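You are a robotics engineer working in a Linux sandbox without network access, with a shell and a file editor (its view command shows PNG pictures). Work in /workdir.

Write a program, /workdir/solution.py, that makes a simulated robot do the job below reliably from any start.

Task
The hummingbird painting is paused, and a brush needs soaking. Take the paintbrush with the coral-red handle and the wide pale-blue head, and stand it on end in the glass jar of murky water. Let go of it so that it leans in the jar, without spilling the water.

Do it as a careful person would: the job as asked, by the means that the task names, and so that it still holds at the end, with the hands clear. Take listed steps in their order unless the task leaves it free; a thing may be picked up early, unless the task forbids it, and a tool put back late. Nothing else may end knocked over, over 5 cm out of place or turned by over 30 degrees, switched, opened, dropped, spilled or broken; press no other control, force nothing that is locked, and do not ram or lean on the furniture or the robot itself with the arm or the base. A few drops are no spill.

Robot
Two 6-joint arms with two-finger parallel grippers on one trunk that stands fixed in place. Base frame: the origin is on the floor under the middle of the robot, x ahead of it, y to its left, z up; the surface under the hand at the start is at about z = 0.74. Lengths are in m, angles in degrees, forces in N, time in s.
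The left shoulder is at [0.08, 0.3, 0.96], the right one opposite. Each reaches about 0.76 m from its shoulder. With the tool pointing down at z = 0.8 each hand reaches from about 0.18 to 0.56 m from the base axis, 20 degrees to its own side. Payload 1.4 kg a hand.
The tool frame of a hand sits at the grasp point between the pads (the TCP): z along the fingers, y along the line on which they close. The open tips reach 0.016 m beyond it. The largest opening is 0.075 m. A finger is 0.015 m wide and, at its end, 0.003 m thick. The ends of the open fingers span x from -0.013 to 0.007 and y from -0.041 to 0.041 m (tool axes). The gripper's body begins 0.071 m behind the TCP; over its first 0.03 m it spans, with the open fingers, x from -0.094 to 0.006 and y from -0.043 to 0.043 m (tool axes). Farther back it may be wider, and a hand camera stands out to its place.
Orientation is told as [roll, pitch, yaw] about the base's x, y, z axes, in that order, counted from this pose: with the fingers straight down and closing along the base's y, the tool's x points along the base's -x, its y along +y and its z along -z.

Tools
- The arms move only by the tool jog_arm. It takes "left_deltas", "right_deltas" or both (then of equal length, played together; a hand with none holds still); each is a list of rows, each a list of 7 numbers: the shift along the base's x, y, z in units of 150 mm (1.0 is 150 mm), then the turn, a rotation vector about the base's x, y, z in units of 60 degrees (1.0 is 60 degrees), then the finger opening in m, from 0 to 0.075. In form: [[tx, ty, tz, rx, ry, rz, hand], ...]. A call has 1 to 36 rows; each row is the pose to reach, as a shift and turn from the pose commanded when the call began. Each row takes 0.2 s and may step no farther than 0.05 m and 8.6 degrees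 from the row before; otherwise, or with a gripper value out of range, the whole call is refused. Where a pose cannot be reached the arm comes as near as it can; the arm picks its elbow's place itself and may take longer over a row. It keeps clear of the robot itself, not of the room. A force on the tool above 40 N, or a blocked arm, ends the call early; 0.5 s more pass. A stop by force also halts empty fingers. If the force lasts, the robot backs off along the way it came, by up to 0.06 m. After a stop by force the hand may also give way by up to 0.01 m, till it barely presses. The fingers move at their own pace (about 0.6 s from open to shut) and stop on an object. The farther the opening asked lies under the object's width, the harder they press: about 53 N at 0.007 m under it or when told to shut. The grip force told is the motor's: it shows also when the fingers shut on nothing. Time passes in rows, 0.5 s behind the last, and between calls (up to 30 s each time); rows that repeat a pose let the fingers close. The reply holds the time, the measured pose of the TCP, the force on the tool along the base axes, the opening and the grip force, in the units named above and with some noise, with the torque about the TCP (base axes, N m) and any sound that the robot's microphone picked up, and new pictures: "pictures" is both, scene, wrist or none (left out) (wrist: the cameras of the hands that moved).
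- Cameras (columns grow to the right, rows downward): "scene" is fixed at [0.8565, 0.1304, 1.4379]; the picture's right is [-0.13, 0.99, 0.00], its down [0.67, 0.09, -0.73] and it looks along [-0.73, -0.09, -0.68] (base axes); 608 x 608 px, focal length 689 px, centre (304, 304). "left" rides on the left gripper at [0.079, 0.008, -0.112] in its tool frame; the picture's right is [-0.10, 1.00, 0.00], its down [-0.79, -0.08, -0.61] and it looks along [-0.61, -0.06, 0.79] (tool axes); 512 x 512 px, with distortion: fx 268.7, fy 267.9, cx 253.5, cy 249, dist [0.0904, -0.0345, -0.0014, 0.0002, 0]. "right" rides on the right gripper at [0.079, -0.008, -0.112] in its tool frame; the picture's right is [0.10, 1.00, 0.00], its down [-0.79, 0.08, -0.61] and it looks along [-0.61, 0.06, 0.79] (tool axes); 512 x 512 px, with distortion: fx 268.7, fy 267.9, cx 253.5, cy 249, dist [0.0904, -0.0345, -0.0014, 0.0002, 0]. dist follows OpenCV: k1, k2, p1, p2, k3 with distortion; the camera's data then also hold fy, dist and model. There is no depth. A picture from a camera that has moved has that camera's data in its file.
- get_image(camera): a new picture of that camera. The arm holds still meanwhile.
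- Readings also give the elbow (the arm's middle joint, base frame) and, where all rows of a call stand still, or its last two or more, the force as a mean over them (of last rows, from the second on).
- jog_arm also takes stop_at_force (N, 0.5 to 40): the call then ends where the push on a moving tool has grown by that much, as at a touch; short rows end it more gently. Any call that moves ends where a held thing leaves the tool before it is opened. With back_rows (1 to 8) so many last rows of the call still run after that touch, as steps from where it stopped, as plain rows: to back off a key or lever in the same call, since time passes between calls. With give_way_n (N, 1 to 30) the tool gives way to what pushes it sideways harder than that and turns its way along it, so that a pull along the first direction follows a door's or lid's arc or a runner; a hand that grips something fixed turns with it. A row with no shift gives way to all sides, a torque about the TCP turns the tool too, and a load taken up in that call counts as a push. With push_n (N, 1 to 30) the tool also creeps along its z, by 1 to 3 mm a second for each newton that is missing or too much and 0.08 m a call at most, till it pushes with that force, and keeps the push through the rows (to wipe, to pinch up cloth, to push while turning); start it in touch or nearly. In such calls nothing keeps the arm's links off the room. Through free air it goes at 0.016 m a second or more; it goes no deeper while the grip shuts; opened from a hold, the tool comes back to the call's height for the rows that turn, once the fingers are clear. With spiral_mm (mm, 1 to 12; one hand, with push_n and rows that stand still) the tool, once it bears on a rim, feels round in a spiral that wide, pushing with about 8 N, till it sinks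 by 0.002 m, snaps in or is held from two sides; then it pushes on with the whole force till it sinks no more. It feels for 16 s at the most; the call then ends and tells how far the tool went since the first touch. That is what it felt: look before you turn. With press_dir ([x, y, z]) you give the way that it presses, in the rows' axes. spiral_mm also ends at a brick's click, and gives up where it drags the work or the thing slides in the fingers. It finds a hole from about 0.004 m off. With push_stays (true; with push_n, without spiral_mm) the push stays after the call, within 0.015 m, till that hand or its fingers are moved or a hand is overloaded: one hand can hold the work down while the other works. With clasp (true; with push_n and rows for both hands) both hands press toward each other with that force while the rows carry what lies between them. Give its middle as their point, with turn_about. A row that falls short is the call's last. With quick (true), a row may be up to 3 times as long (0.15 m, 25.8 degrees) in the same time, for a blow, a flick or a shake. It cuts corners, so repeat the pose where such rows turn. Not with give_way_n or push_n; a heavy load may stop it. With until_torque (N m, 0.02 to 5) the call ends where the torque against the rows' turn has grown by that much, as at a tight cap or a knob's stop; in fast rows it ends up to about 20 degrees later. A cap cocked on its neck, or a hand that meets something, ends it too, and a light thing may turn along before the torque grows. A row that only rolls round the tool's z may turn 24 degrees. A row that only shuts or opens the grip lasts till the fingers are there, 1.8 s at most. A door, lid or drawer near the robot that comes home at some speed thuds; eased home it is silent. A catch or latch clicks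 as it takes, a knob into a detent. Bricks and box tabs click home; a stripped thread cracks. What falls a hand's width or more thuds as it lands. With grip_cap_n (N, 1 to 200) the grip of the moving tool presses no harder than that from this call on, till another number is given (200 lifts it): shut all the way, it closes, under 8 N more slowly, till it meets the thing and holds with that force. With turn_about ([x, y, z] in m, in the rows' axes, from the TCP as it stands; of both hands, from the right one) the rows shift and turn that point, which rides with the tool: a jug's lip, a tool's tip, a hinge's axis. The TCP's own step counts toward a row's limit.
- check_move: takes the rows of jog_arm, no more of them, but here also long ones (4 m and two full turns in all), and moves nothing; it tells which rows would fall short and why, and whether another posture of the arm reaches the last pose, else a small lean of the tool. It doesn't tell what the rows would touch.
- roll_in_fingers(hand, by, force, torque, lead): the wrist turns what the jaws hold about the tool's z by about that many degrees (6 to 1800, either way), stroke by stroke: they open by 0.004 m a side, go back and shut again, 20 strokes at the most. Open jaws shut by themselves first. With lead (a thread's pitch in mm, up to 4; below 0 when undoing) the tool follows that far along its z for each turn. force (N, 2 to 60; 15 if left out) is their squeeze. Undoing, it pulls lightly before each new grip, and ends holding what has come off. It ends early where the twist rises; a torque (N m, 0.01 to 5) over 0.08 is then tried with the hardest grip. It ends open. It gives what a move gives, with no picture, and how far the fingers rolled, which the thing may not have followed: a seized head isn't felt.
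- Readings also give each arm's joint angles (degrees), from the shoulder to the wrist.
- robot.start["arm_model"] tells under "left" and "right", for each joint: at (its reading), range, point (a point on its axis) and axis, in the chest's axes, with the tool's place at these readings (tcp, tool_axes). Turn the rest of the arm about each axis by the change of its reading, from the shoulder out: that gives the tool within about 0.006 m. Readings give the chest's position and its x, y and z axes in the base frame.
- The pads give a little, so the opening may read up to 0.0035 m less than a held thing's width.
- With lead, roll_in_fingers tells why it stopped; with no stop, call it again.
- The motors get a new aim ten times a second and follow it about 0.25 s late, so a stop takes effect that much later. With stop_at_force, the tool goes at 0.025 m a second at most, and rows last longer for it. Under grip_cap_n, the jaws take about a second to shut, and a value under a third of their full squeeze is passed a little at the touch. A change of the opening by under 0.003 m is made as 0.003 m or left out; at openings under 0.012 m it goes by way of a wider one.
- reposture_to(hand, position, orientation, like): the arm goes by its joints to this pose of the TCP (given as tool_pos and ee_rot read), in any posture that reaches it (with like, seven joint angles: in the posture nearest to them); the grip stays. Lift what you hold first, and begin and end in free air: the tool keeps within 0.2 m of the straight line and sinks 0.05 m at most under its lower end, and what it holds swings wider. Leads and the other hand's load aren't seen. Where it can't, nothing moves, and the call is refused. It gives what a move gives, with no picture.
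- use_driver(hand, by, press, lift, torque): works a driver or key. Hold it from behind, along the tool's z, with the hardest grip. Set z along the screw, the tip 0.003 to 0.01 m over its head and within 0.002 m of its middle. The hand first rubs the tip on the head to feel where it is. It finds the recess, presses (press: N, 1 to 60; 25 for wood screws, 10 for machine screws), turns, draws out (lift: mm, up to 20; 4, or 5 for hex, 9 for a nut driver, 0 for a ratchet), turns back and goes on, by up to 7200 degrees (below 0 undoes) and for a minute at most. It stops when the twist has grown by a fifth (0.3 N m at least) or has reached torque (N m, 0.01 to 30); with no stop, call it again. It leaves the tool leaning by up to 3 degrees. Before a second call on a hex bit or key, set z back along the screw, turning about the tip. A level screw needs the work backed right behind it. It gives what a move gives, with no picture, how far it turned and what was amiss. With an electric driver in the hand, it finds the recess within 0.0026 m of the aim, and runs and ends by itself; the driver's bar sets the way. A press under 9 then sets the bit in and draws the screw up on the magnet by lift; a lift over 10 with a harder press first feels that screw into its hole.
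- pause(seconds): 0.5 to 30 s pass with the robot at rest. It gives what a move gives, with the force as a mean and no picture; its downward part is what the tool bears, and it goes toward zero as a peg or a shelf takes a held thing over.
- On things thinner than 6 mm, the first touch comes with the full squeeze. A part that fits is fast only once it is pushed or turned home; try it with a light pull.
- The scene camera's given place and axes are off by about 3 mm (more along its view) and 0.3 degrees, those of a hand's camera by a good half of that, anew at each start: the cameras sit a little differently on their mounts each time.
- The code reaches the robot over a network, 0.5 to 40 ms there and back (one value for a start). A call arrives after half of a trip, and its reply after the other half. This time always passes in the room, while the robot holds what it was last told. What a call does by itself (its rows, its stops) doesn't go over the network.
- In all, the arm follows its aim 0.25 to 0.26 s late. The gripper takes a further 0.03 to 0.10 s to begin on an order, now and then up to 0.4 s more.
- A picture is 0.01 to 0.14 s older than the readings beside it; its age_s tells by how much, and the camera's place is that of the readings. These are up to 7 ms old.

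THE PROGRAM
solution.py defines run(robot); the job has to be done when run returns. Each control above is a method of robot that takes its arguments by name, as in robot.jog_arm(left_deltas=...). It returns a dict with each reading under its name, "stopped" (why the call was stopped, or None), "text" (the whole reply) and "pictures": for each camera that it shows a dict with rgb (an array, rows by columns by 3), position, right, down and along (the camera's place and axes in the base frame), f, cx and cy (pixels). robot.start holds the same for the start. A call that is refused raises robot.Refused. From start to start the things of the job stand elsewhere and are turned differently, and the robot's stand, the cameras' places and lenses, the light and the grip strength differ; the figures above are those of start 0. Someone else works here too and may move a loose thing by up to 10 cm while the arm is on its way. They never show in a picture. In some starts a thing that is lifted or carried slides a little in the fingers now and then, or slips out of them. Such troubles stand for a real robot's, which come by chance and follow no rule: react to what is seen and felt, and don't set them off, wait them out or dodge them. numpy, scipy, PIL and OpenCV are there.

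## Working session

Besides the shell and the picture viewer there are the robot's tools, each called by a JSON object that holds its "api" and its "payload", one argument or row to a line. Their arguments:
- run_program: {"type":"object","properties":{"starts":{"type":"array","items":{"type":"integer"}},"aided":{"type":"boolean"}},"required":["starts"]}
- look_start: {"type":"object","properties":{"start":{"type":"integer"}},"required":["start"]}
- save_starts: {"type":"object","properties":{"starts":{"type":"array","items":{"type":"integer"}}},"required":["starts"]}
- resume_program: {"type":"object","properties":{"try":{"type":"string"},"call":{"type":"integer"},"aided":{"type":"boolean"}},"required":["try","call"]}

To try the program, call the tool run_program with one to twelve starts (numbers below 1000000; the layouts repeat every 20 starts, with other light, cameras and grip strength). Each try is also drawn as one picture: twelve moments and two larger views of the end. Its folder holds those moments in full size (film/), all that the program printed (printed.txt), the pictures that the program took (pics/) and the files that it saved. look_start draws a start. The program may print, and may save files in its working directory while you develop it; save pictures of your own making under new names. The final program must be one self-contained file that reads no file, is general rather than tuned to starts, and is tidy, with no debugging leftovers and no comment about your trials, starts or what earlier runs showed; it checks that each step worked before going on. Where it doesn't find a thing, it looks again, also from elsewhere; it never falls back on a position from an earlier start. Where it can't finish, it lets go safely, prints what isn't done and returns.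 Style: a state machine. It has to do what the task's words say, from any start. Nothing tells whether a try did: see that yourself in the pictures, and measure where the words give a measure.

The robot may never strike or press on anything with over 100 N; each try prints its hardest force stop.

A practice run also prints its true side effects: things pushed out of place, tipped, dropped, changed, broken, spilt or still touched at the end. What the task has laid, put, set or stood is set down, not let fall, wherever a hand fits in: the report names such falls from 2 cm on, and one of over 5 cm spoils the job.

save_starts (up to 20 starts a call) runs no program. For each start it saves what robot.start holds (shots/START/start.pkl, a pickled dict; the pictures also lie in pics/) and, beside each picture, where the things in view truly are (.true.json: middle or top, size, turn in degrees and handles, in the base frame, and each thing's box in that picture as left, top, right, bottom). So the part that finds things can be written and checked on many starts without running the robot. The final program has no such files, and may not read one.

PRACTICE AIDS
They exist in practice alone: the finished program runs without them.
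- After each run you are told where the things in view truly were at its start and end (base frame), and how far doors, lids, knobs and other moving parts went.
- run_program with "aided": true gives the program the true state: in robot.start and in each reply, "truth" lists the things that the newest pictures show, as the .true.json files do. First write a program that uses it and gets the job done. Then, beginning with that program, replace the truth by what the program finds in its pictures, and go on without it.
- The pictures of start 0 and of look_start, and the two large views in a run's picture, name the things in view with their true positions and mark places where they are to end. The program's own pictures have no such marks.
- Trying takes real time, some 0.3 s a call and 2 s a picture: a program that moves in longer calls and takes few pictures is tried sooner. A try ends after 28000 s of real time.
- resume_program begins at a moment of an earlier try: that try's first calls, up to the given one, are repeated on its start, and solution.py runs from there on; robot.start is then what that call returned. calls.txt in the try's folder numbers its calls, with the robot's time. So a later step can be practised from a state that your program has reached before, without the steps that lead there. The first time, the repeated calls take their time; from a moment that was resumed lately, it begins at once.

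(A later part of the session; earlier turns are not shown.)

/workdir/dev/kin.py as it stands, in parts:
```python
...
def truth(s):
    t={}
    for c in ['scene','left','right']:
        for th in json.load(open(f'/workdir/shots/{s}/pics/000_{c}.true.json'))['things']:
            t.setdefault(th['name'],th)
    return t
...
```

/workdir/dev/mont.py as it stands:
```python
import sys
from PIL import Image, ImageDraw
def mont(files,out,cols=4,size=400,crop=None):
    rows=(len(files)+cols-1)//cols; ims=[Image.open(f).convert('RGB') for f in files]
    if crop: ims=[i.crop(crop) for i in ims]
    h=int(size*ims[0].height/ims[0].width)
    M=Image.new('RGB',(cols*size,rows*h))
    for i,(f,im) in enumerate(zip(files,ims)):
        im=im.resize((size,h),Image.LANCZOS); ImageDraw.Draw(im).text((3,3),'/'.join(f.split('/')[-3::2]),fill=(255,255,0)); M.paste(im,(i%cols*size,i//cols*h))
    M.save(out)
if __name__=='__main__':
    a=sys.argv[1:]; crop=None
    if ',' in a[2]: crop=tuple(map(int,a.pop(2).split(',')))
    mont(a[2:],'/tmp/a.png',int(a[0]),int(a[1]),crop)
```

```bash
cd /workdir; grep -v "^$" runs/003_start3/printed.txt | cut -c1-170 | sed -n 12,34p; python3 - <<'E'
import pickle
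for tag,r in pickle.load(open('/workdir/runs/003_start3/log.pkl','rb'))[8:14]:
    print(tag,[l for l in r['text'].split('\n') if not l.startswith(('right','chest','left_tool','left_ee','left_f','left_m','left_g'))])
E
ls runs/003_start0/pics/*.png | xargs -n1 basename | tr '\n' ' '
```

```text
    margin 5 err mm [1.9 0.8 0.9] deg [-0.2 -0.1  0.2]
15.2 left 20
above t 24.8 [0.2638, -0.0127, 0.9418] [-0.3, 19.8, -151.4] F [-1.1, 6.6, -1.1] w 0.04 0.2 None
    margin 18 err mm [-0.1  2.8  1.8] deg [0.2 0.3 0.7]
look t 26.1 [0.29, -0.0048, 0.8621] [0.8, 19.5, -151.6] F [-1.6, 0.7, 0.9] w 0.04 0.0 None
    margin 34 err mm [-0.4 -3.4  2.1] deg [-0.9  0.1  0.1]
near t 27.1 [0.2805, -0.0094, 0.8379] [0.3, 19.7, -151.8] F [0.6, -0.3, 1.2] w 0.03 0.0 None
    margin 40 err mm [21.5  8.7 42.9] deg [-0.4  0.1  0.1]
near t 27.8 [0.2802, -0.0099, 0.8335] [0.3, 19.7, -151.8] F [0.3, 0.2, 2.2] w 0.03 0.1 None
    margin 40 err mm [21.2  8.2 48.5] deg [-0.4  0.1  0.1]
near t 28.6 [0.2802, -0.0098, 0.8335] [0.2, 19.7, -151.8] F [0.8, -0.4, 1.9] w 0.03 0.0 None
    margin 40 err mm [21.2  8.3 62.5] deg [-0.3  0.2  0.1]
down t 29.3 [0.2801, -0.0097, 0.8333] [0.2, 19.8, -151.8] F [0.7, 0.1, 2.0] w 0.03 0.2 None
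    margin 40 err mm [21.1  8.4 64.3] deg [-0.3  0.1  0.1]
down t 30.1 [0.2801, -0.0097, 0.8332] [0.2, 19.8, -151.8] F [0.6, 0.6, 1.1] w 0.03 0.0 None
    margin 40 err mm [21.1  8.4 66.2] deg [-0.3  0.1  0.1]
ease t 30.8 [0.28, -0.0094, 0.8334] [0.2, 19.8, -151.9] F [0.4, 0.3, 0.2] w 0.03 0.0 None
    margin 40 err mm [21.   8.7 63.4] deg [-0.3  0.1  0. ]
shut t 31.9 [0.2799, -0.0091, 0.8332] [0.1, 19.8, -151.9] F [0.9, -0.6, 0.2] w 0.0 40.5 None
   brush [0.293, 0.0, 0.744] 28.0 0 [0.739, 0.748] [0.501, 0.138, 0.787]
lift t 32.9 [0.2784, -0.0051, 0.862] [-1.0, 19.9, -152.3] F [0.9, 0.9, -2.2] w 0.0 40.6 None
    margin 40 err mm [19.4 13.  57. ] deg [0.8 0.5 0. ]
   brush [0.293, 0.0, 0.744] 28.0 0 [0.739, 0.748] [0.501, 0.138, 0.787]
above ['time_s: 24.8', 'left_joint angles: [71.8, 25.9, 0.0, 87.1, 71.0, 109.4, -78.8]', 'left_elbow: [0.1021, 0.1719, 1.1979]', "left joints allow a turn about the tool's z of: [30.0, -210.0]"]
look ['time_s: 26.1', 'left_joint angles: [67.6, 30.1, 0.0, 99.6, 51.6, 109.5, -83.9]', 'left_elbow: [0.118, 0.1591, 1.188]', "left joints allow a turn about the tool's z of: [30.0, -210.0]"]
near ['time_s: 27.1', 'left_joint angles: [69.3, 33.3, 0.0, 100.8, 48.4, 109.6, -82.1]', 'left_elbow: [0.1181, 0.1459, 1.181]', "left hand out of reach, approached as far as the arm can: row 2 (row 2: the arm would meet the robot's body; short by 0.022 m and 0.0 degrees)", "left joints allow a turn about the tool's z of: [30.0, -210.0]"]
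near ['time_s: 27.8', 'left_joint angles: [69.4, 33.8, 0.0, 101.0, 47.6, 109.6, -82.1]', 'left_elbow: [0.119, 0.1441, 1.1789]', "left hand out of reach, approached as far as the arm can: row 1 (row 1: the arm would meet the robot's body; short by 0.005 m and 0.0 degrees)", "left joints allow a turn about the tool's z of: [30.0, -210.0]"]
near ['time_s: 28.6', 'left_joint angles: [69.4, 33.8, 0.0, 101.1, 47.6, 109.6, -82.1]', 'left_elbow: [0.119, 0.1441, 1.1789]', "left hand out of reach, approached as far as the arm can: row 1 (row 1: the arm would meet the robot's body; short by 0.015 m and 0.0 degrees)", "left joints allow a turn about the tool's z of: [30.0, -210.0]"]
down ['time_s: 29.3', 'left_joint angles: [69.4, 33.8, 0.0, 101.1, 47.5, 109.6, -82.1]', 'left_elbow: [0.119, 0.1441, 1.1789]', "left joints allow a turn about the tool's z of: [30.0, -210.0]"]
000_left.png 000_right.png 000_scene.png 001_left.png 002_left.png 005_right.png 006_right.png 009_scene.png 012_right.png 013_right.png 014_right.png 015_right.png 024_right.png 026_right.png 027_right.png 027_scene.png 028_right.png 029_right.png 031_left.png 031_scene.png 032_right.png 032_scene.png 033_left.png 034_right.png 034_scene.png 035_left.png 036_right.png 037_right.png 037_scene.png 038_left.png 
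```

```bash
cd /workdir
P=runs/003_start0/pics; python3 dev/mont.py 4 450 $P/001_left.png $P/002_left.png $P/005_right.png $P/006_right.png $P/026_right.png $P/031_left.png $P/031_scene.png $P/032_right.png $P/035_left.png $P/034_right.png $P/038_left.png $P/037_scene.png
```

```text
(no output)
```

View /tmp/a.png

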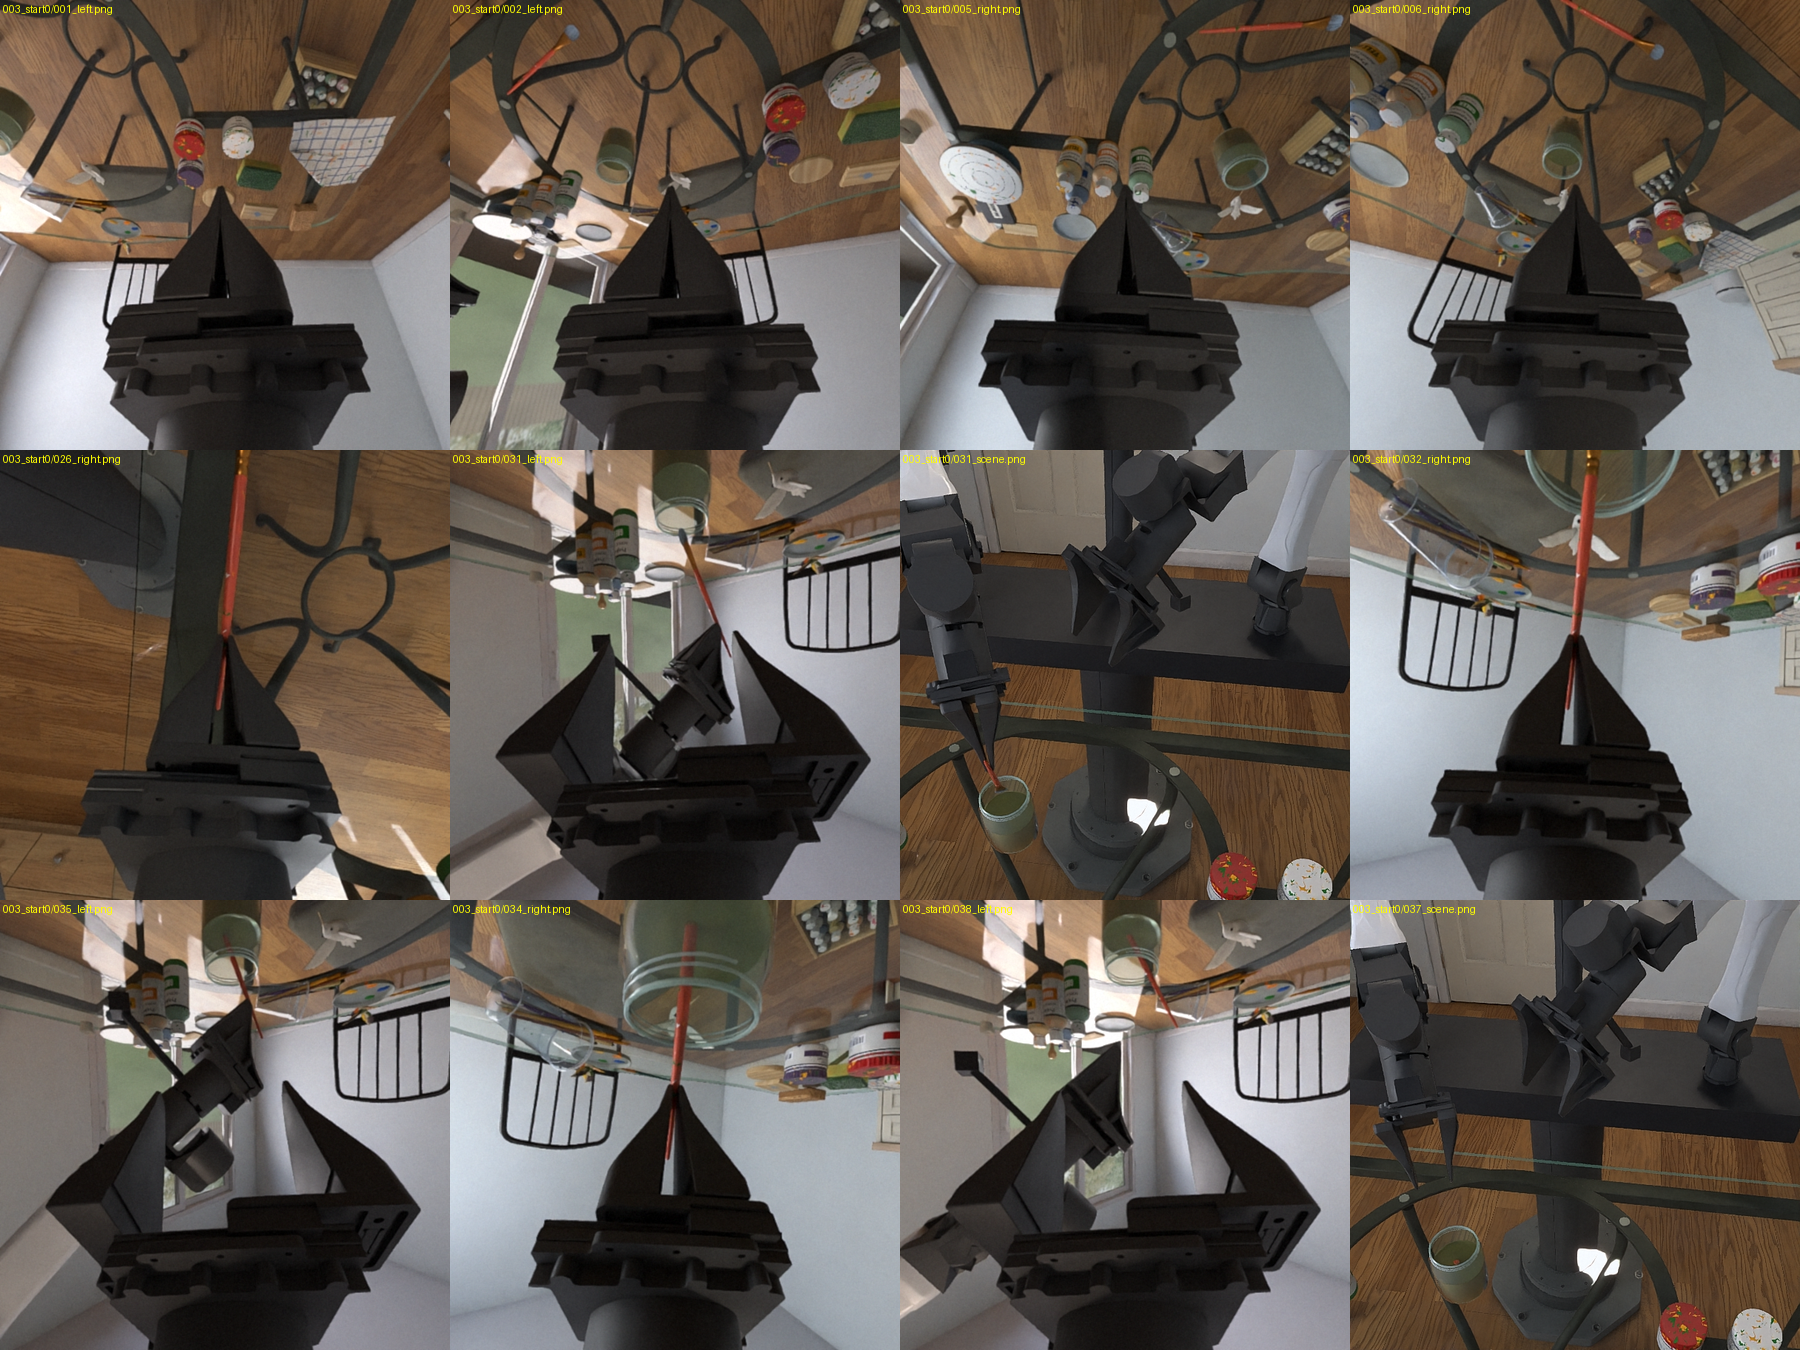

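{"api": "save_starts", "payload": {
  "starts": [20,21,22,23,24,25,26,27,28,29,30,31,32,33,34,35,36,37,38,39]
}}

```text
shots/20: start.pkl, pics/000_scene.true.json, pics/000_right.true.json, pics/000_left.true.json
shots/21: start.pkl, pics/000_scene.true.json, pics/000_right.true.json, pics/000_left.true.json
shots/22: start.pkl, pics/000_scene.true.json, pics/000_right.true.json, pics/000_left.true.json
shots/23: start.pkl, pics/000_scene.true.json, pics/000_right.true.json, pics/000_left.true.json
shots/24: start.pkl, pics/000_scene.true.json, pics/000_right.true.json, pics/000_left.true.json
shots/25: start.pkl, pics/000_scene.true.json, pics/000_right.true.json, pics/000_left.true.json
shots/26: start.pkl, pics/000_scene.true.json, pics/000_right.true.json, pics/000_left.true.json
shots/27: start.pkl, pics/000_scene.true.json, pics/000_right.true.json, pics/000_left.true.json
shots/28: start.pkl, pics/000_scene.true.json, pics/000_right.true.json, pics/000_left.true.json
shots/29: start.pkl, pics/000_scene.true.json, pics/000_right.true.json, pics/000_left.true.json
shots/30: start.pkl, pics/000_scene.true.json, pics/000_right.true.json, pics/000_left.true.json
shots/31: start.pkl, pics/000_scene.true.json, pics/000_right.true.json, pics/000_left.true.json
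shots/32: start.pkl, pics/000_scene.true.json, pics/000_right.true.json, pics/000_left.true.json
shots/33: start.pkl, pics/000_scene.true.json, pics/000_right.true.json, pics/000_left.true.json
shots/34: start.pkl, pics/000_scene.true.json, pics/000_right.true.json, pics/000_left.true.json
shots/35: start.pkl, pics/000_scene.true.json, pics/000_right.true.json, pics/000_left.true.json
shots/36: start.pkl, pics/000_scene.true.json, pics/000_right.true.json, pics/000_left.true.json
shots/37: start.pkl, pics/000_scene.true.json, pics/000_right.true.json, pics/000_left.true.json
shots/38: start.pkl, pics/000_scene.true.json, pics/000_right.true.json, pics/000_left.true.json
shots/39: start.pkl, pics/000_scene.true.json, pics/000_right.true.json, pics/000_left.true.json
```

```bash
cd /workdir
cat > dev/meas.py <<'E'
import pickle,json,numpy as np,cv2,sys
sys.path.insert(0,'dev'); from kin import truth
def proj(pic,P):
    R=np.array([pic['right'],pic['down'],pic['along']]); q=(P-pic['position'])@R.T; x=q[...,:2]/q[...,2:]
    if 'dist' in pic:
        k1,k2,p1,p2,k3=pic['dist']; r2=(x**2).sum(-1,keepdims=True); x=x*(1+k1*r2+k2*r2**2)
    return (x*[pic['f'],pic.get('fy',pic['f'])]+[pic['cx'],pic['cy']]).astype(np.float32)
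out=[];out2=[]
for s in (3,5,7,8,11,13,14,17):
    pic=pickle.load(open(f'shots/{s}/start.pkl','rb'))['pictures']['scene']; t=truth(s); b=t['wide paintbrush']
    u=np.array([np.cos(np.radians(b['yaw'])),np.sin(np.radians(b['yaw'])),0]); v=np.cross([0,0,1],u)
    A,B=np.meshgrid(np.arange(-550,550)*0.0002,np.arange(-60,60)*0.0002)
    im=cv2.remap(pic['rgb'],proj(pic,np.array(b['centre'])+A[...,None]*u+B[...,None]*v),None,cv2.INTER_CUBIC); im[:6,::50]=255; out.append(im)
    A,B=np.meshgrid(np.arange(-120,120)*0.0004,np.arange(-120,120)*0.0004); j=np.array(t['water jar']['centre']); j[2]=0.834
    im=cv2.remap(pic['rgb'],proj(pic,j+A[...,None]*[0,1,0]+B[...,None]*[1,0,0]),None,cv2.INTER_CUBIC); im[:6,20::25]=255; out2.append(im)
o2=np.vstack([np.hstack(out2[i:i+2]) for i in range(0,8,2)])
cv2.imwrite('/tmp/a.png',np.hstack([np.vstack(out),o2])[...,::-1])
def tri(obs):
    A=np.zeros((3,3));b=np.zeros(3)
    for s,uv in obs:
        pic=pickle.load(open(f'shots/{s}/start.pkl','rb'))['pictures']['scene']; uv=np.array(uv)*608/500
        d=pic['along']+pic['right']*(uv[0]-304)/pic['f']+pic['down']*(uv[1]-304)/pic['f']; d/=np.linalg.norm(d); M=np.eye(3)-np.outer(d,d); A+=M; b+=M@pic['position']
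    return np.linalg.solve(A,b).round(3)
print('shelf front right top',tri([(2,(91,236)),(4,(48,183)),(5,(19,118)),(16,(76,283)),(10,(135,85))]),'bottom',tri([(2,(94,261)),(4,(51,216)),(5,(20,155)),(16,(76,305))]))
print('front left top',tri([(2,(459,215)),(3,(369,190)),(6,(339,150)),(8,(353,168)),(16,(358,181))]))
E
python3 dev/meas.py; python3 - <<'E'
import pickle
for tag,r in pickle.load(open('/workdir/runs/003_start0/log.pkl','rb'))[8:17]:
    print(tag,r.get('time_s'),r.get('right_tool_pos'),[t['centre'] for t in r.get('truth') or [] if t['name']=='wide paintbrush'])
E
```

```text
shelf front right top [ 0.172 -0.421  0.868] bottom [ 0.176 -0.43   0.807]
front left top [0.171 0.417 0.869]
above 20.4 [0.3041, -0.1504, 0.9419] [[0.299, -0.116, 0.744]]
look 21.7 [0.3018, -0.1211, 0.8638] [[0.299, -0.116, 0.744]]
near 22.8 [0.3046, -0.1546, 0.7977] [[0.272, -0.079, 0.744]]
near 23.8 [0.2764, -0.1195, 0.7846] [[0.258, -0.06, 0.744]]
near 24.7 [0.2643, -0.0976, 0.7742] [[0.258, -0.06, 0.744]]
down 25.4 [0.2642, -0.0975, 0.7722] [[0.258, -0.06, 0.744]]
down 26.1 [0.2638, -0.097, 0.7702] [[0.258, -0.06, 0.744]]
down 26.9 [0.2634, -0.0977, 0.7677] [[0.258, -0.06, 0.744]]
down 27.6 [0.2633, -0.0973, 0.7658] [[0.258, -0.06, 0.744]]
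```

View /tmp/a.png

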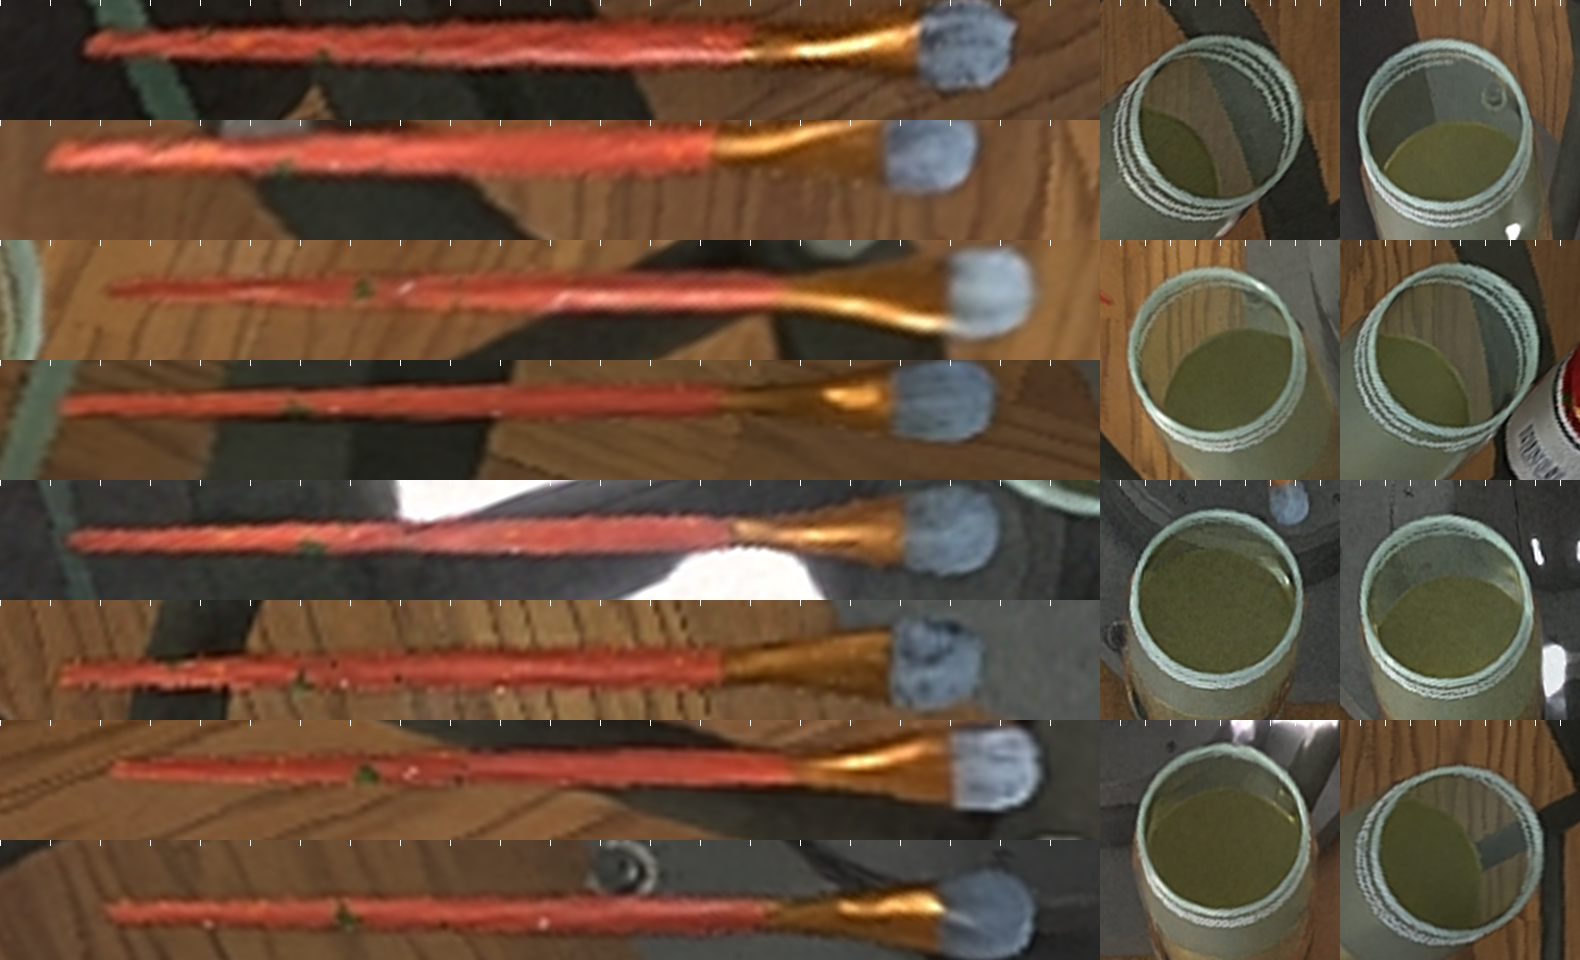

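```bash
cd /workdir
cat > dev/p0_head.py <<'E'
"""Stand the coral-handled paintbrush, head down, in the jar of water.

The brush is pinched by its handle, turned upright, steered into the jar under
the eyes of all three cameras and let go leaning. If no arm reaches both the
brush as it lies and the jar, the brush is first laid down where one does.
"""
from collections import namedtuple
from itertools import product

import cv2
import numpy as np
from scipy import ndimage
from scipy.optimize import least_squares
from scipy.spatial.transform import Rotation

X, Y, UP = np.eye(3)
HANDS = ("left", "right")

# The table and the things of the job (m). Places on the brush count from its tip.
TABLE_Z = 0.74
WORK_CENTRE, WORK_REACH = np.array([0.44, 0.0, 0.0]), (0.26, 0.5)
HEAD_END, FERRULE_END, BRUSH_LENGTH = 0.0185, 0.052, 0.185
LYING_Z = TABLE_Z + 0.0035
JAR_RADIUS, RIM_RADIUS = 0.038, 0.0335
RIM_Z, JAR_FLOOR_Z = TABLE_Z + 0.094, TABLE_Z + 0.006


# ------------------------------------------------------------------ geometry

def unit(vector):
    return vector / np.linalg.norm(vector, axis=-1, keepdims=True)


def level(vector):
    return vector * (1.0, 1.0, 0.0)


def heading(azimuth):
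    return np.stack([np.cos(azimuth), np.sin(azimuth), np.zeros_like(azimuth)], axis=-1)


def turn(rotation_vector):
    return Rotation.from_rotvec(rotation_vector).as_matrix()


def angle_between(a, b):
    return np.degrees(np.arccos(np.clip(unit(a) @ unit(b), -1, 1)))


class Pose(namedtuple("Pose", "position axes")):
    """A tool frame; the columns of axes are its x, y and z."""

    def to_base(self, points):
        return self.position + points @ self.axes.T

    def to_tool(self, points):
        return (points - self.position) @ self.axes

    def shifted(self, shift):
        return Pose(self.position + shift, self.axes)


class Brush(namedtuple("Brush", "tip axis")):
    """The brush's tip and the unit vector from there up its handle."""

    def at(self, place):
        return self.tip + np.multiply.outer(place, self.axis)


E
cat > dev/p1_see.py <<'E'
# ---------------------------------------------------------------- perception

# Edges measured in a picture: the places on a model that they belong to, their
# pixels, and the picture direction in which each one pins the model down.
Marks = namedtuple("Marks", "places pixels directions")
Sighting = namedtuple("Sighting", "view thing score marks")


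class View:
    """One picture, with its camera and, for a hand's camera, the hand's state."""

    def __init__(self, name, picture, tool=None, opening=None):
        self.name, self.tool, self.rgb = name, tool, picture["rgb"]
        self.position = np.array(picture["position"])
        self.axes = np.array([picture[key] for key in ("right", "down", "along")])
        self.focal = np.array([picture["f"], picture.get("fy", picture["f"])])
        self.centre = np.array([picture["cx"], picture["cy"]])
        self.distortion = picture.get("dist", np.zeros(5))
        smooth = cv2.GaussianBlur(self.rgb.astype(np.float32), (0, 0), 0.7)
        red, green, blue = cv2.split(np.log(smooth + 15))
        # Log colour ratios ignore brightness; wood and grey are both near zero in coral.
        self.coral = red - green - 0.6 * (green - blue)
        self.bluish = blue - red
        self.glassy = 1.5 * (green + blue) - 2 * red
        self.open = np.ones(red.shape, np.float32)
        if tool is not None:
            self._mask_gripper(opening)

    def _mask_gripper(self, opening):
        finger = np.array([[0.002, 0, 0.017], [0.002, 0.004, 0.017], [0.008, 0, -0.06],
                           [0.008, 0.03, -0.06], [-0.06, 0, -0.06], [-0.06, 0.03, -0.06]])
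        body = np.array(list(product((-0.094, 0.008), (-0.052, 0.052), (-0.062, -0.125))))
        for part in [(finger + Y * opening / 2) * (1, side, 1) for side in (1, -1)] + [body]:
            outline = self.project(self.tool.to_base(part)).astype(np.int32)
            cv2.fillConvexPoly(self.open, cv2.convexHull(outline), 0)

    def project(self, points):
        seen = (points - self.position) @ self.axes.T
        flat = seen[..., :2] / np.maximum(seen[..., 2:], 1e-4)
        k1, k2, _, _, k3 = self.distortion
        r2 = np.minimum((flat ** 2).sum(axis=-1, keepdims=True), 2.0)
        return flat * (1 + r2 * (k1 + r2 * (k2 + r2 * k3))) * self.focal + self.centre

    def sample(self, channel, points):
        """The channel at a grid of points, and where these are in open view."""
        pixels = np.clip(self.project(points), -1e4, 1e4).astype(np.float32)
        values = cv2.remap(channel, pixels, None, cv2.INTER_LINEAR, borderMode=cv2.BORDER_REPLICATE)
        return values, cv2.remap(self.open, pixels, None, cv2.INTER_NEAREST) > 0


def plane_grid(origin, first, second, reach, cell):
    a, b = (np.arange(-round(r / cell), round(r / cell) + 1) * cell for r in reach)
    return origin + a[:, None, None] * first + b[None, :, None] * second


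def ridges(view, channel, grid, width, full):
    """From 0 to 1, how much things narrower than width cells stand out."""
    values, visible = view.sample(channel, grid)
    disc = cv2.getStructuringElement(cv2.MORPH_ELLIPSE, (width, width))
    contrast = cv2.morphologyEx(values, cv2.MORPH_TOPHAT, disc)
    return np.clip(contrast / full, 0, 1) * visible


def mean_at_offsets(feature, offsets):
    offsets = np.round(offsets).astype(int)
    pad = np.abs(offsets).max()
    padded, (rows, columns) = np.pad(feature, pad), feature.shape
    return sum(padded[i:i + rows, j:j + columns] for i, j in offsets + pad) / len(offsets)


def strongest(scores, window):
    index = np.unravel_index(np.argmax(np.where(window, scores, -np.inf)), scores.shape)
    return scores[index], index


def peak_centre(profile, coordinates):
    """The middle of the profile's highest hump."""
    humps, _ = ndimage.label(profile >= 0.5 * profile.max())
    weights = (profile - 0.49 * profile.max()) * (humps == humps[np.argmax(profile)])
    return weights @ coordinates / weights.sum()


def search_brush(view, guess, across, reach, swing):
    """Look for the brush in the plane through guess that holds across.

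    Its ferrule may lie within reach (along, across) of the guess's, and it may
    be turned by up to swing degrees.
    """
    cell, origin = 0.002, guess.at(FERRULE_END)
    grid = plane_grid(origin, guess.axis, across, np.add(reach, BRUSH_LENGTH - FERRULE_END), cell)
    window = (np.abs((grid - origin) @ np.array([guess.axis, across]).T) <= reach).all(axis=-1)
    coral = ridges(view, view.coral, grid, 9, 0.3)
    blue = ridges(view, view.bluish, grid, 17, 0.5)
    parts = ((coral, 1.0, np.linspace(FERRULE_END + 0.002, BRUSH_LENGTH - 0.004, 26)),
             (coral, -0.4, np.linspace(HEAD_END, FERRULE_END - 0.002, 8)),
             (blue, 0.3, np.linspace(0.005, HEAD_END - 0.004, 3)))
    matches = []
    for angle in np.radians(np.arange(-swing, swing + 1, 2.5)):
        way = np.array([np.cos(angle), np.sin(angle)])
        scores = sum(weight * mean_at_offsets(feature, np.outer(places - FERRULE_END, way) / cell)
                     for feature, weight, places in parts)
        matches.append((*strongest(scores, window), way @ [guess.axis, across]))
    score, index, axis = max(matches, key=lambda match: match[0])
    brush = Brush(grid[index] - FERRULE_END * axis, axis)
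    across = np.cross(np.cross(guess.axis, across), axis)
    marks = measure_brush(view, brush, across) if score > 0.3 else None
    return marks and Sighting(view, brush, score, marks)


def measure_brush(view, brush, across):
    """Mark the handle's centre line and the ends of handle and ferrule."""
    places, offsets = np.arange(-0.02, 0.215, 0.001), np.arange(-0.011, 0.0111, 0.0005)
    grid = brush.at(places)[:, None] + offsets[:, None] * across
    coral, visible = view.sample(view.coral, grid)
    flanks = np.maximum(coral[:, :4].mean(axis=1), coral[:, -4:].mean(axis=1))
    contrast, visible = coral - flanks[:, None], visible[:, 18:-18].all(axis=1)
    centres = []
    for start in np.arange(FERRULE_END + 0.004, BRUSH_LENGTH - 0.01, 0.008):
        rows = (places >= start) & (places < start + 0.008)
        if visible[rows].all() and contrast[rows].mean(axis=0).max() > 0.15:
            centres.append((start + 0.004, peak_centre(contrast[rows].mean(axis=0), offsets)))
    if len(centres) < 4:
        return None
    line = np.polyfit(*np.transpose(centres), 1)
    core = np.abs(offsets - np.polyval(line, places)[:, None]) <= 0.001
    if not core.any(axis=1).all():
        return None

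    def along_core(values):
        return (values * core).sum(axis=1) / core.sum(axis=1)

    def pixel(place, offset):
        return view.project(brush.at(place) + offset * across)

    tangent = unit(pixel(0.12, np.polyval(line, 0.12)) - pixel(0.07, np.polyval(line, 0.07)))
    marks = [(place, pixel(place, offset), tangent[::-1] * (1, -1)) for place, offset in centres]
    ends = ((FERRULE_END, along_core(coral), 0.25, 0.01),
            (HEAD_END, -along_core(view.sample(view.bluish, grid)[0]), 0.4, 0.012),
            (BRUSH_LENGTH, -along_core(contrast), 0.15, 0.02))
    for place, profile, least, slack in ends:
        rise = 5 * ndimage.gaussian_filter1d(profile, 2, order=1)
        rise *= np.abs(places - place) < slack
        if rise.max() > least and ndimage.binary_erosion(visible, iterations=4)[np.argmax(rise)]:
            found = peak_centre(rise, places)
            marks.append((place, pixel(found, np.polyval(line, found)), tangent))
    return Marks(*map(np.array, zip(*marks)))


def search_jar(view, guess, reach):
    """Look for the jar's rim within reach (x, y) of guess, at the rim's height."""
    cell, origin = 0.0015, level(guess) + RIM_Z * UP
    grid = plane_grid(origin, X, Y, np.add(reach, 0.05), cell)
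    window = (np.abs(grid - origin)[..., :2] <= reach).all(axis=-1)
    rim = ridges(view, view.glassy, grid, 7, 0.7)
    azimuths = np.linspace(0, 2 * np.pi, 48, endpoint=False)
    circle, away = RIM_RADIUS * heading(azimuths), unit(level(origin - view.position))
    # A hand's camera is not quite where it is read to be, which scales and squashes the ring.
    factors = (1.0,) if view.tool is None else (0.88, 0.94, 1.0, 1.06, 1.12)
    matches = []
    for size, stretch in product(factors, factors):
        ring = size * (circle + (stretch - 1) * np.outer(circle @ away, away))
        scores = mean_at_offsets(rim, ring[:, :2] / cell)
        scores -= 0.5 * mean_at_offsets(rim, 0.75 * ring[::2, :2] / cell)
        matches.append((*strongest(scores, window), ring))
    score, index, ring = max(matches, key=lambda match: match[0])
    centre, offsets = grid[index], np.arange(-0.006, 0.0061, 0.0004)
    values, visible = view.sample(
        view.glassy, centre + ring[:, None] + offsets[:, None] * unit(ring)[:, None])
    tangents = unit(view.project(centre + np.roll(ring, 1, 0)) - view.project(centre + np.roll(ring, -1, 0)))
    marks = []
    for azimuth, spoke, profile, tangent, seen in zip(azimuths, ring, values, tangents, visible):
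        profile = (profile - ndimage.grey_opening(profile, 21)) * np.exp(-(offsets / 0.004) ** 2)
        if seen.all() and profile.max() > 0.12:
            point = centre + spoke + peak_centre(profile, offsets) * unit(spoke)
            marks.append((azimuth, view.project(point), tangent[::-1] * (1, -1)))
    if score < 0.1 or len(marks) < 20:
        return None
    return Sighting(view, centre, score, Marks(*map(np.array, zip(*marks))))


def misfit(sighting, points, hand_error=np.zeros(6)):
    """Pixel distances between marks and model points.

    hand_error holds the shift and turn by which the camera's hand is truly off.
    """
    view, marks = sighting.view, sighting.marks
    if view.tool is not None:
        pivot = view.tool.position
        points = pivot + (points - pivot - hand_error[:3]) @ turn(hand_error[3:])
    return ((view.project(points) - marks.pixels) * marks.directions).sum(axis=1)


def solve(residuals, spreads):
    """Robustly fit parameters that are expected to lie within spreads of zero."""
    def cost(scaled):
        errors = residuals(scaled * spreads)
        return np.r_[errors / (1 + (errors / 1.5) ** 2) ** 0.25, scaled]

    return least_squares(cost, np.zeros(len(spreads)), max_nfev=40).x * spreads


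def fit_lying_brush(sighting):
    """The brush on the table, in the frame that the sighting's camera is read in."""
    seen, middle = sighting.thing, BRUSH_LENGTH / 2

    def model(p):
        axis = unit(seen.axis + p[3] * np.cross(UP, seen.axis) + p[4] * UP)
        return Brush(seen.at(middle) + p[:3] - middle * axis, axis)

    height, slope = (0.001, 0.005) if sighting.view.tool is None else (0.012, 0.05)
    return model(solve(lambda p: misfit(sighting, model(p).at(sighting.marks.places)),
                       np.array([0.03, 0.03, height, 0.2, slope])))


def rim_points(jar, sighting):
    return jar + RIM_RADIUS * heading(sighting.marks.places)


def fit_jar(sighting):
    """The centre of the jar's rim."""
    def residuals(p):
        return misfit(sighting, rim_points(sighting.thing + (p[0], p[1], 0), sighting), p[2:])

    p = solve(residuals, np.r_[0.05, 0.05, HAND_ERROR])
    return sighting.thing + (p[0], p[1], 0)


HAND_ERROR = np.array([0.007] * 3 + [0.05] * 3)
E
cat > dev/t_find.py <<'E'
import sys,pickle,time,json; sys.path.insert(0,'/workdir/dev')
exec(''.join(open(f'/workdir/dev/{n}.py').read() for n in('p0_head','p1_see')))
from kin import truth
def tool(r,h): return Pose(np.array(r[h+'_tool_pos']),Rotation.from_euler('xyz',r[h+'_ee_rot'],degrees=True).as_matrix()@np.diag([-1,1,-1.]))
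def view(r,c): return View(c,r['pictures'][c]) if c=='scene' else View(c,r['pictures'][c],tool(r,c),r[c+'_gripper_width'])
if __name__=='__main__':
  for s in range(int(sys.argv[1]),int(sys.argv[2])):
    d=pickle.load(open(f'/workdir/shots/{s}/start.pkl','rb')); t=truth(s); b=t['wide paintbrush']; line=f'{s:2d}'; t0=time.time()
    for c in('scene','left','right'):
        v=view(d,c); S=search_brush(v,Brush(WORK_CENTRE+LYING_Z*UP-FERRULE_END*X,X),Y,WORK_REACH,180); line+=' |'
        if S:
            B=fit_lying_brush(S); e=np.linalg.norm(B.at(0.0925)[:2]-b['centre'][:2])*1000
            line+=f" B{S.score:.2f} {e:3.0f}mm {angle_between(level(-B.axis),heading(np.radians(b['yaw']))):3.0f}d {''.join(k if p in S.marks.places else '-' for k,p in zip('hft',(HEAD_END,FERRULE_END,BRUSH_LENGTH)))}"
        else: line+=' '*21
        S=search_jar(v,WORK_CENTRE,WORK_REACH)
        line+=f" J{S.score:.2f} {np.linalg.norm(fit_jar(S)[:2]-t['water jar']['centre'][:2])*1000:3.0f}mm" if S else ' '*12
    print(line,'%.1fs'%(time.time()-t0))
E
(python3 dev/t_find.py 0 20 > /tmp/o1 2>&1 & python3 dev/t_find.py 20 40 > /tmp/o2 2>&1; wait); cat /tmp/o1 /tmp/o2
```

```text
 0 | B1.26   1mm   1d hft J0.77   2mm |                      J0.30 305mm | B1.26  13mm   1d hft J0.29 160mm 1.9s
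 1 | B1.02   6mm   0d h-- J0.39   3mm | B0.89  13mm   1d --- J0.60  17mm | B1.18  33mm   2d --- J0.26 533mm 1.8s
 2 |                      J0.42   7mm | B1.11  28mm   0d h-- J0.48  14mm |                                  1.8s
 3 | B1.28   4mm   0d hft J0.68   2mm | B1.23   8mm   1d hft J0.53   4mm | B1.25  16mm   0d hft J0.33 273mm 1.8s
 4 | B1.25   4mm   1d hft J0.67   3mm | B0.74 386mm  36d --- J0.32  12mm | B1.17  24mm   1d h-- J0.29 196mm 1.8s
 5 | B1.28  10mm   1d hft J0.68   8mm | B1.26  23mm   3d hft J0.66   7mm | B1.23  16mm   6d h-t             1.8s
 6 | B1.22  50mm 180d -ft J0.70   3mm | B0.77  28mm   2d h-- J0.28 283mm | B1.19  17mm   1d h-t J0.25 369mm 1.9s
 7 | B1.22   6mm   0d hft J0.84   3mm | B0.95  41mm   4d h-- J0.39  11mm | B1.21  15mm   1d h-- J0.28 165mm 1.9s
 8 | B1.27   7mm   0d hft J0.68   5mm | B1.24  13mm   1d h-t J0.33 352mm | B1.26  11mm   1d h-t             1.8s
 9 | B1.27   7mm   1d hft J0.48  12mm | B1.22   9mm   1d h-t J0.49   5mm | B1.16  42mm   7d h-t J0.24 474mm 1.9s
10 | B1.27   2mm   0d hft J0.87   3mm | B1.20  23mm   1d hf- J0.29  15mm | B1.13  10mm   0d hft J0.27 197mm 1.9s
11 | B1.07   4mm   1d hft J0.94   2mm | B1.25  15mm   1d hft J0.36 340mm | B1.27   3mm   5d hft J0.39  21mm 1.9s
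12 | B1.24   2mm   1d hft J0.68   2mm | B0.73 471mm 175d --t J0.47  18mm | B1.25  15mm   3d hft J0.38  17mm 1.9s
13 | B1.23  58mm 179d -ft J0.76   6mm | B1.16  20mm   1d h-- J0.34 296mm | B1.22  10mm   1d hft J0.31 123mm 1.9s
14 | B1.20   7mm   0d hft J0.89   3mm | B0.77  36mm   0d hf- J0.47  17mm | B1.25  36mm   2d hf- J0.31 256mm 2.1s
15 | B1.28   8mm   0d hft J0.80   6mm | B0.74 399mm  75d --- J0.29 492mm | B1.27   9mm   0d hft J0.27  12mm 2.1s
16 | B1.05   9mm   1d hft J0.44   8mm | B0.70  25mm   1d h-- J0.30 244mm | B1.19  20mm   3d h--             2.0s
17 | B1.08   4mm   0d hft J0.75   5mm | B1.25  15mm   4d hft J0.53  24mm | B1.27  14mm   3d hft J0.24 268mm 2.0s
18 | B1.11   3mm   0d hft J0.88   3mm | B1.00  25mm   3d hf- J0.50   1mm | B1.10  16mm   1d hft J0.31 254mm 2.0s
19 | B1.23  10mm   0d hft J0.60   9mm | B1.21  11mm   2d hft J0.50  13mm | B1.25  28mm   2d hft J0.23 189mm 1.9s
20 | B1.13   5mm   1d hft J0.49   5mm | B0.74 362mm  60d --- J0.29 309mm | B1.27  12mm   1d hft J0.25 137mm 1.9s
21 | B1.12  11mm   1d hft J0.68  10mm | B0.74 260mm 125d --t J0.44  17mm | B1.12  17mm   4d h-- J0.25  95mm 1.8s
22 | B0.74   5mm   1d hft J0.55   3mm | B1.16  25mm   0d h-- J0.49  15mm | B0.92  27mm   0d h--             1.8s
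23 | B1.12   3mm   0d hft J0.97   7mm | B1.10  10mm   1d hf- J0.33 124mm | B1.26  17mm   0d hft J0.35 270mm 1.8s
24 | B1.14  52mm 180d -ft J0.66   5mm | B0.80  50mm   1d h-- J0.49  15mm | B1.18  25mm   1d h-- J0.28 214mm 1.8s
25 | B1.28   4mm   0d hft J0.57   3mm | B1.25  25mm   2d hft J0.62   5mm | B1.24  16mm   6d hft J0.33 286mm 1.9s
26 | B1.12  51mm 180d --t J0.36   3mm | B1.23  26mm   2d hf- J0.40   8mm | B1.17  20mm   1d h--             1.8s
27 | B1.21   4mm   0d hft J0.61   5mm | B0.96  40mm   3d h-- J0.38  11mm | B1.21  14mm   1d h--             1.9s
28 | B1.10   6mm   0d hft J0.86   4mm | B1.21  16mm   1d h-t J0.33 311mm | B1.26  16mm   1d h-t J0.31 185mm 1.9s
29 | B1.10   3mm   0d hft J0.53   2mm | B1.17  10mm   1d h-t J0.44   5mm | B1.21  16mm   7d hft J0.41  41mm 1.9s
30 | B1.15   8mm   1d hft J0.40   9mm | B1.16  23mm   1d hf- J0.33  14mm |                      J0.35 377mm 1.9s
31 | B1.09   3mm   0d -ft J0.74   5mm | B1.23  11mm   1d hft J0.36 377mm | B1.27  10mm   5d hft J0.34  28mm 1.8s
32 | B1.26   6mm   1d hft J0.67   4mm | B0.74 465mm 173d --- J0.51  15mm | B1.27  12mm   2d hf- J0.41 256mm 1.8s
33 | B1.22   3mm   1d hft J0.73   5mm | B1.18  22mm   1d h-- J0.29 322mm | B1.21  13mm   2d hf- J0.24 163mm 1.9s
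34 | B1.11   6mm   0d hft J0.60   6mm | B1.08  40mm   1d hf- J0.59  12mm | B1.23  32mm   2d hf- J0.33 263mm 1.9s
35 | B1.28   5mm   1d hft J0.73   5mm | B0.68 397mm  73d --- J0.23 268mm | B1.25  10mm   0d hft J0.28   9mm 1.9s
36 | B1.17   6mm   1d hft J0.74   5mm | B1.11  23mm   0d h-- J0.43   6mm | B1.23  22mm   3d h--             2.0s
37 | B1.11   8mm   0d hft J0.66  11mm | B1.24  18mm   4d hft J0.57  20mm |                      J0.32 433mm 1.9s
38 | B1.13   4mm   0d -ft J0.89   4mm | B1.03  25mm   2d hf- J0.50   3mm | B1.11  14mm   1d hf- J0.29 155mm 1.9s
39 | B1.10   5mm   0d hft J0.69   4mm | B1.21  12mm   2d hft J0.48  11mm | B1.24  31mm   1d hft J0.28 194mm 1.9s
```

```bash
cd /workdir; cat > dev/t_chan.py <<'E'
from t_find import *
def g(ch,lo,hi): return np.repeat(np.clip((ch-lo)/(hi-lo)*255,0,255).astype(np.uint8)[...,None],3,2)
rows=[]
for s,c in((6,'scene'),(13,'scene'),(4,'right'),(2,'scene'),(30,'scene'),(7,'right'),(10,'left')):
    d=pickle.load(open(f'/workdir/shots/{s}/start.pkl','rb')); t=truth(s); v=view(d,c); row=[]
    for n,chs in(('wide paintbrush',((v.coral,-0.5,0.9),(v.bluish,-1.3,0.5))),('water jar',((v.bluish,-1.0,0.4),(v.glassy,3.5,6.2)))):
        x,y=v.project(np.array(t[n]['centre'])+(0.02*UP if n[1]=='a' else 0)); r=75 if n[1]=='i' else 55
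        for im in [v.rgb]+[g(*a) for a in chs]:
            row.append(cv2.resize(cv2.getRectSubPix(im,(2*r,2*r),(x,y)),(240,240),interpolation=cv2.INTER_CUBIC))
    rows.append(np.hstack(row))
cv2.imwrite('/tmp/a.png',np.vstack(rows)[...,::-1])
E
cd dev; python3 t_chan.py
```

```text
(no output)
```

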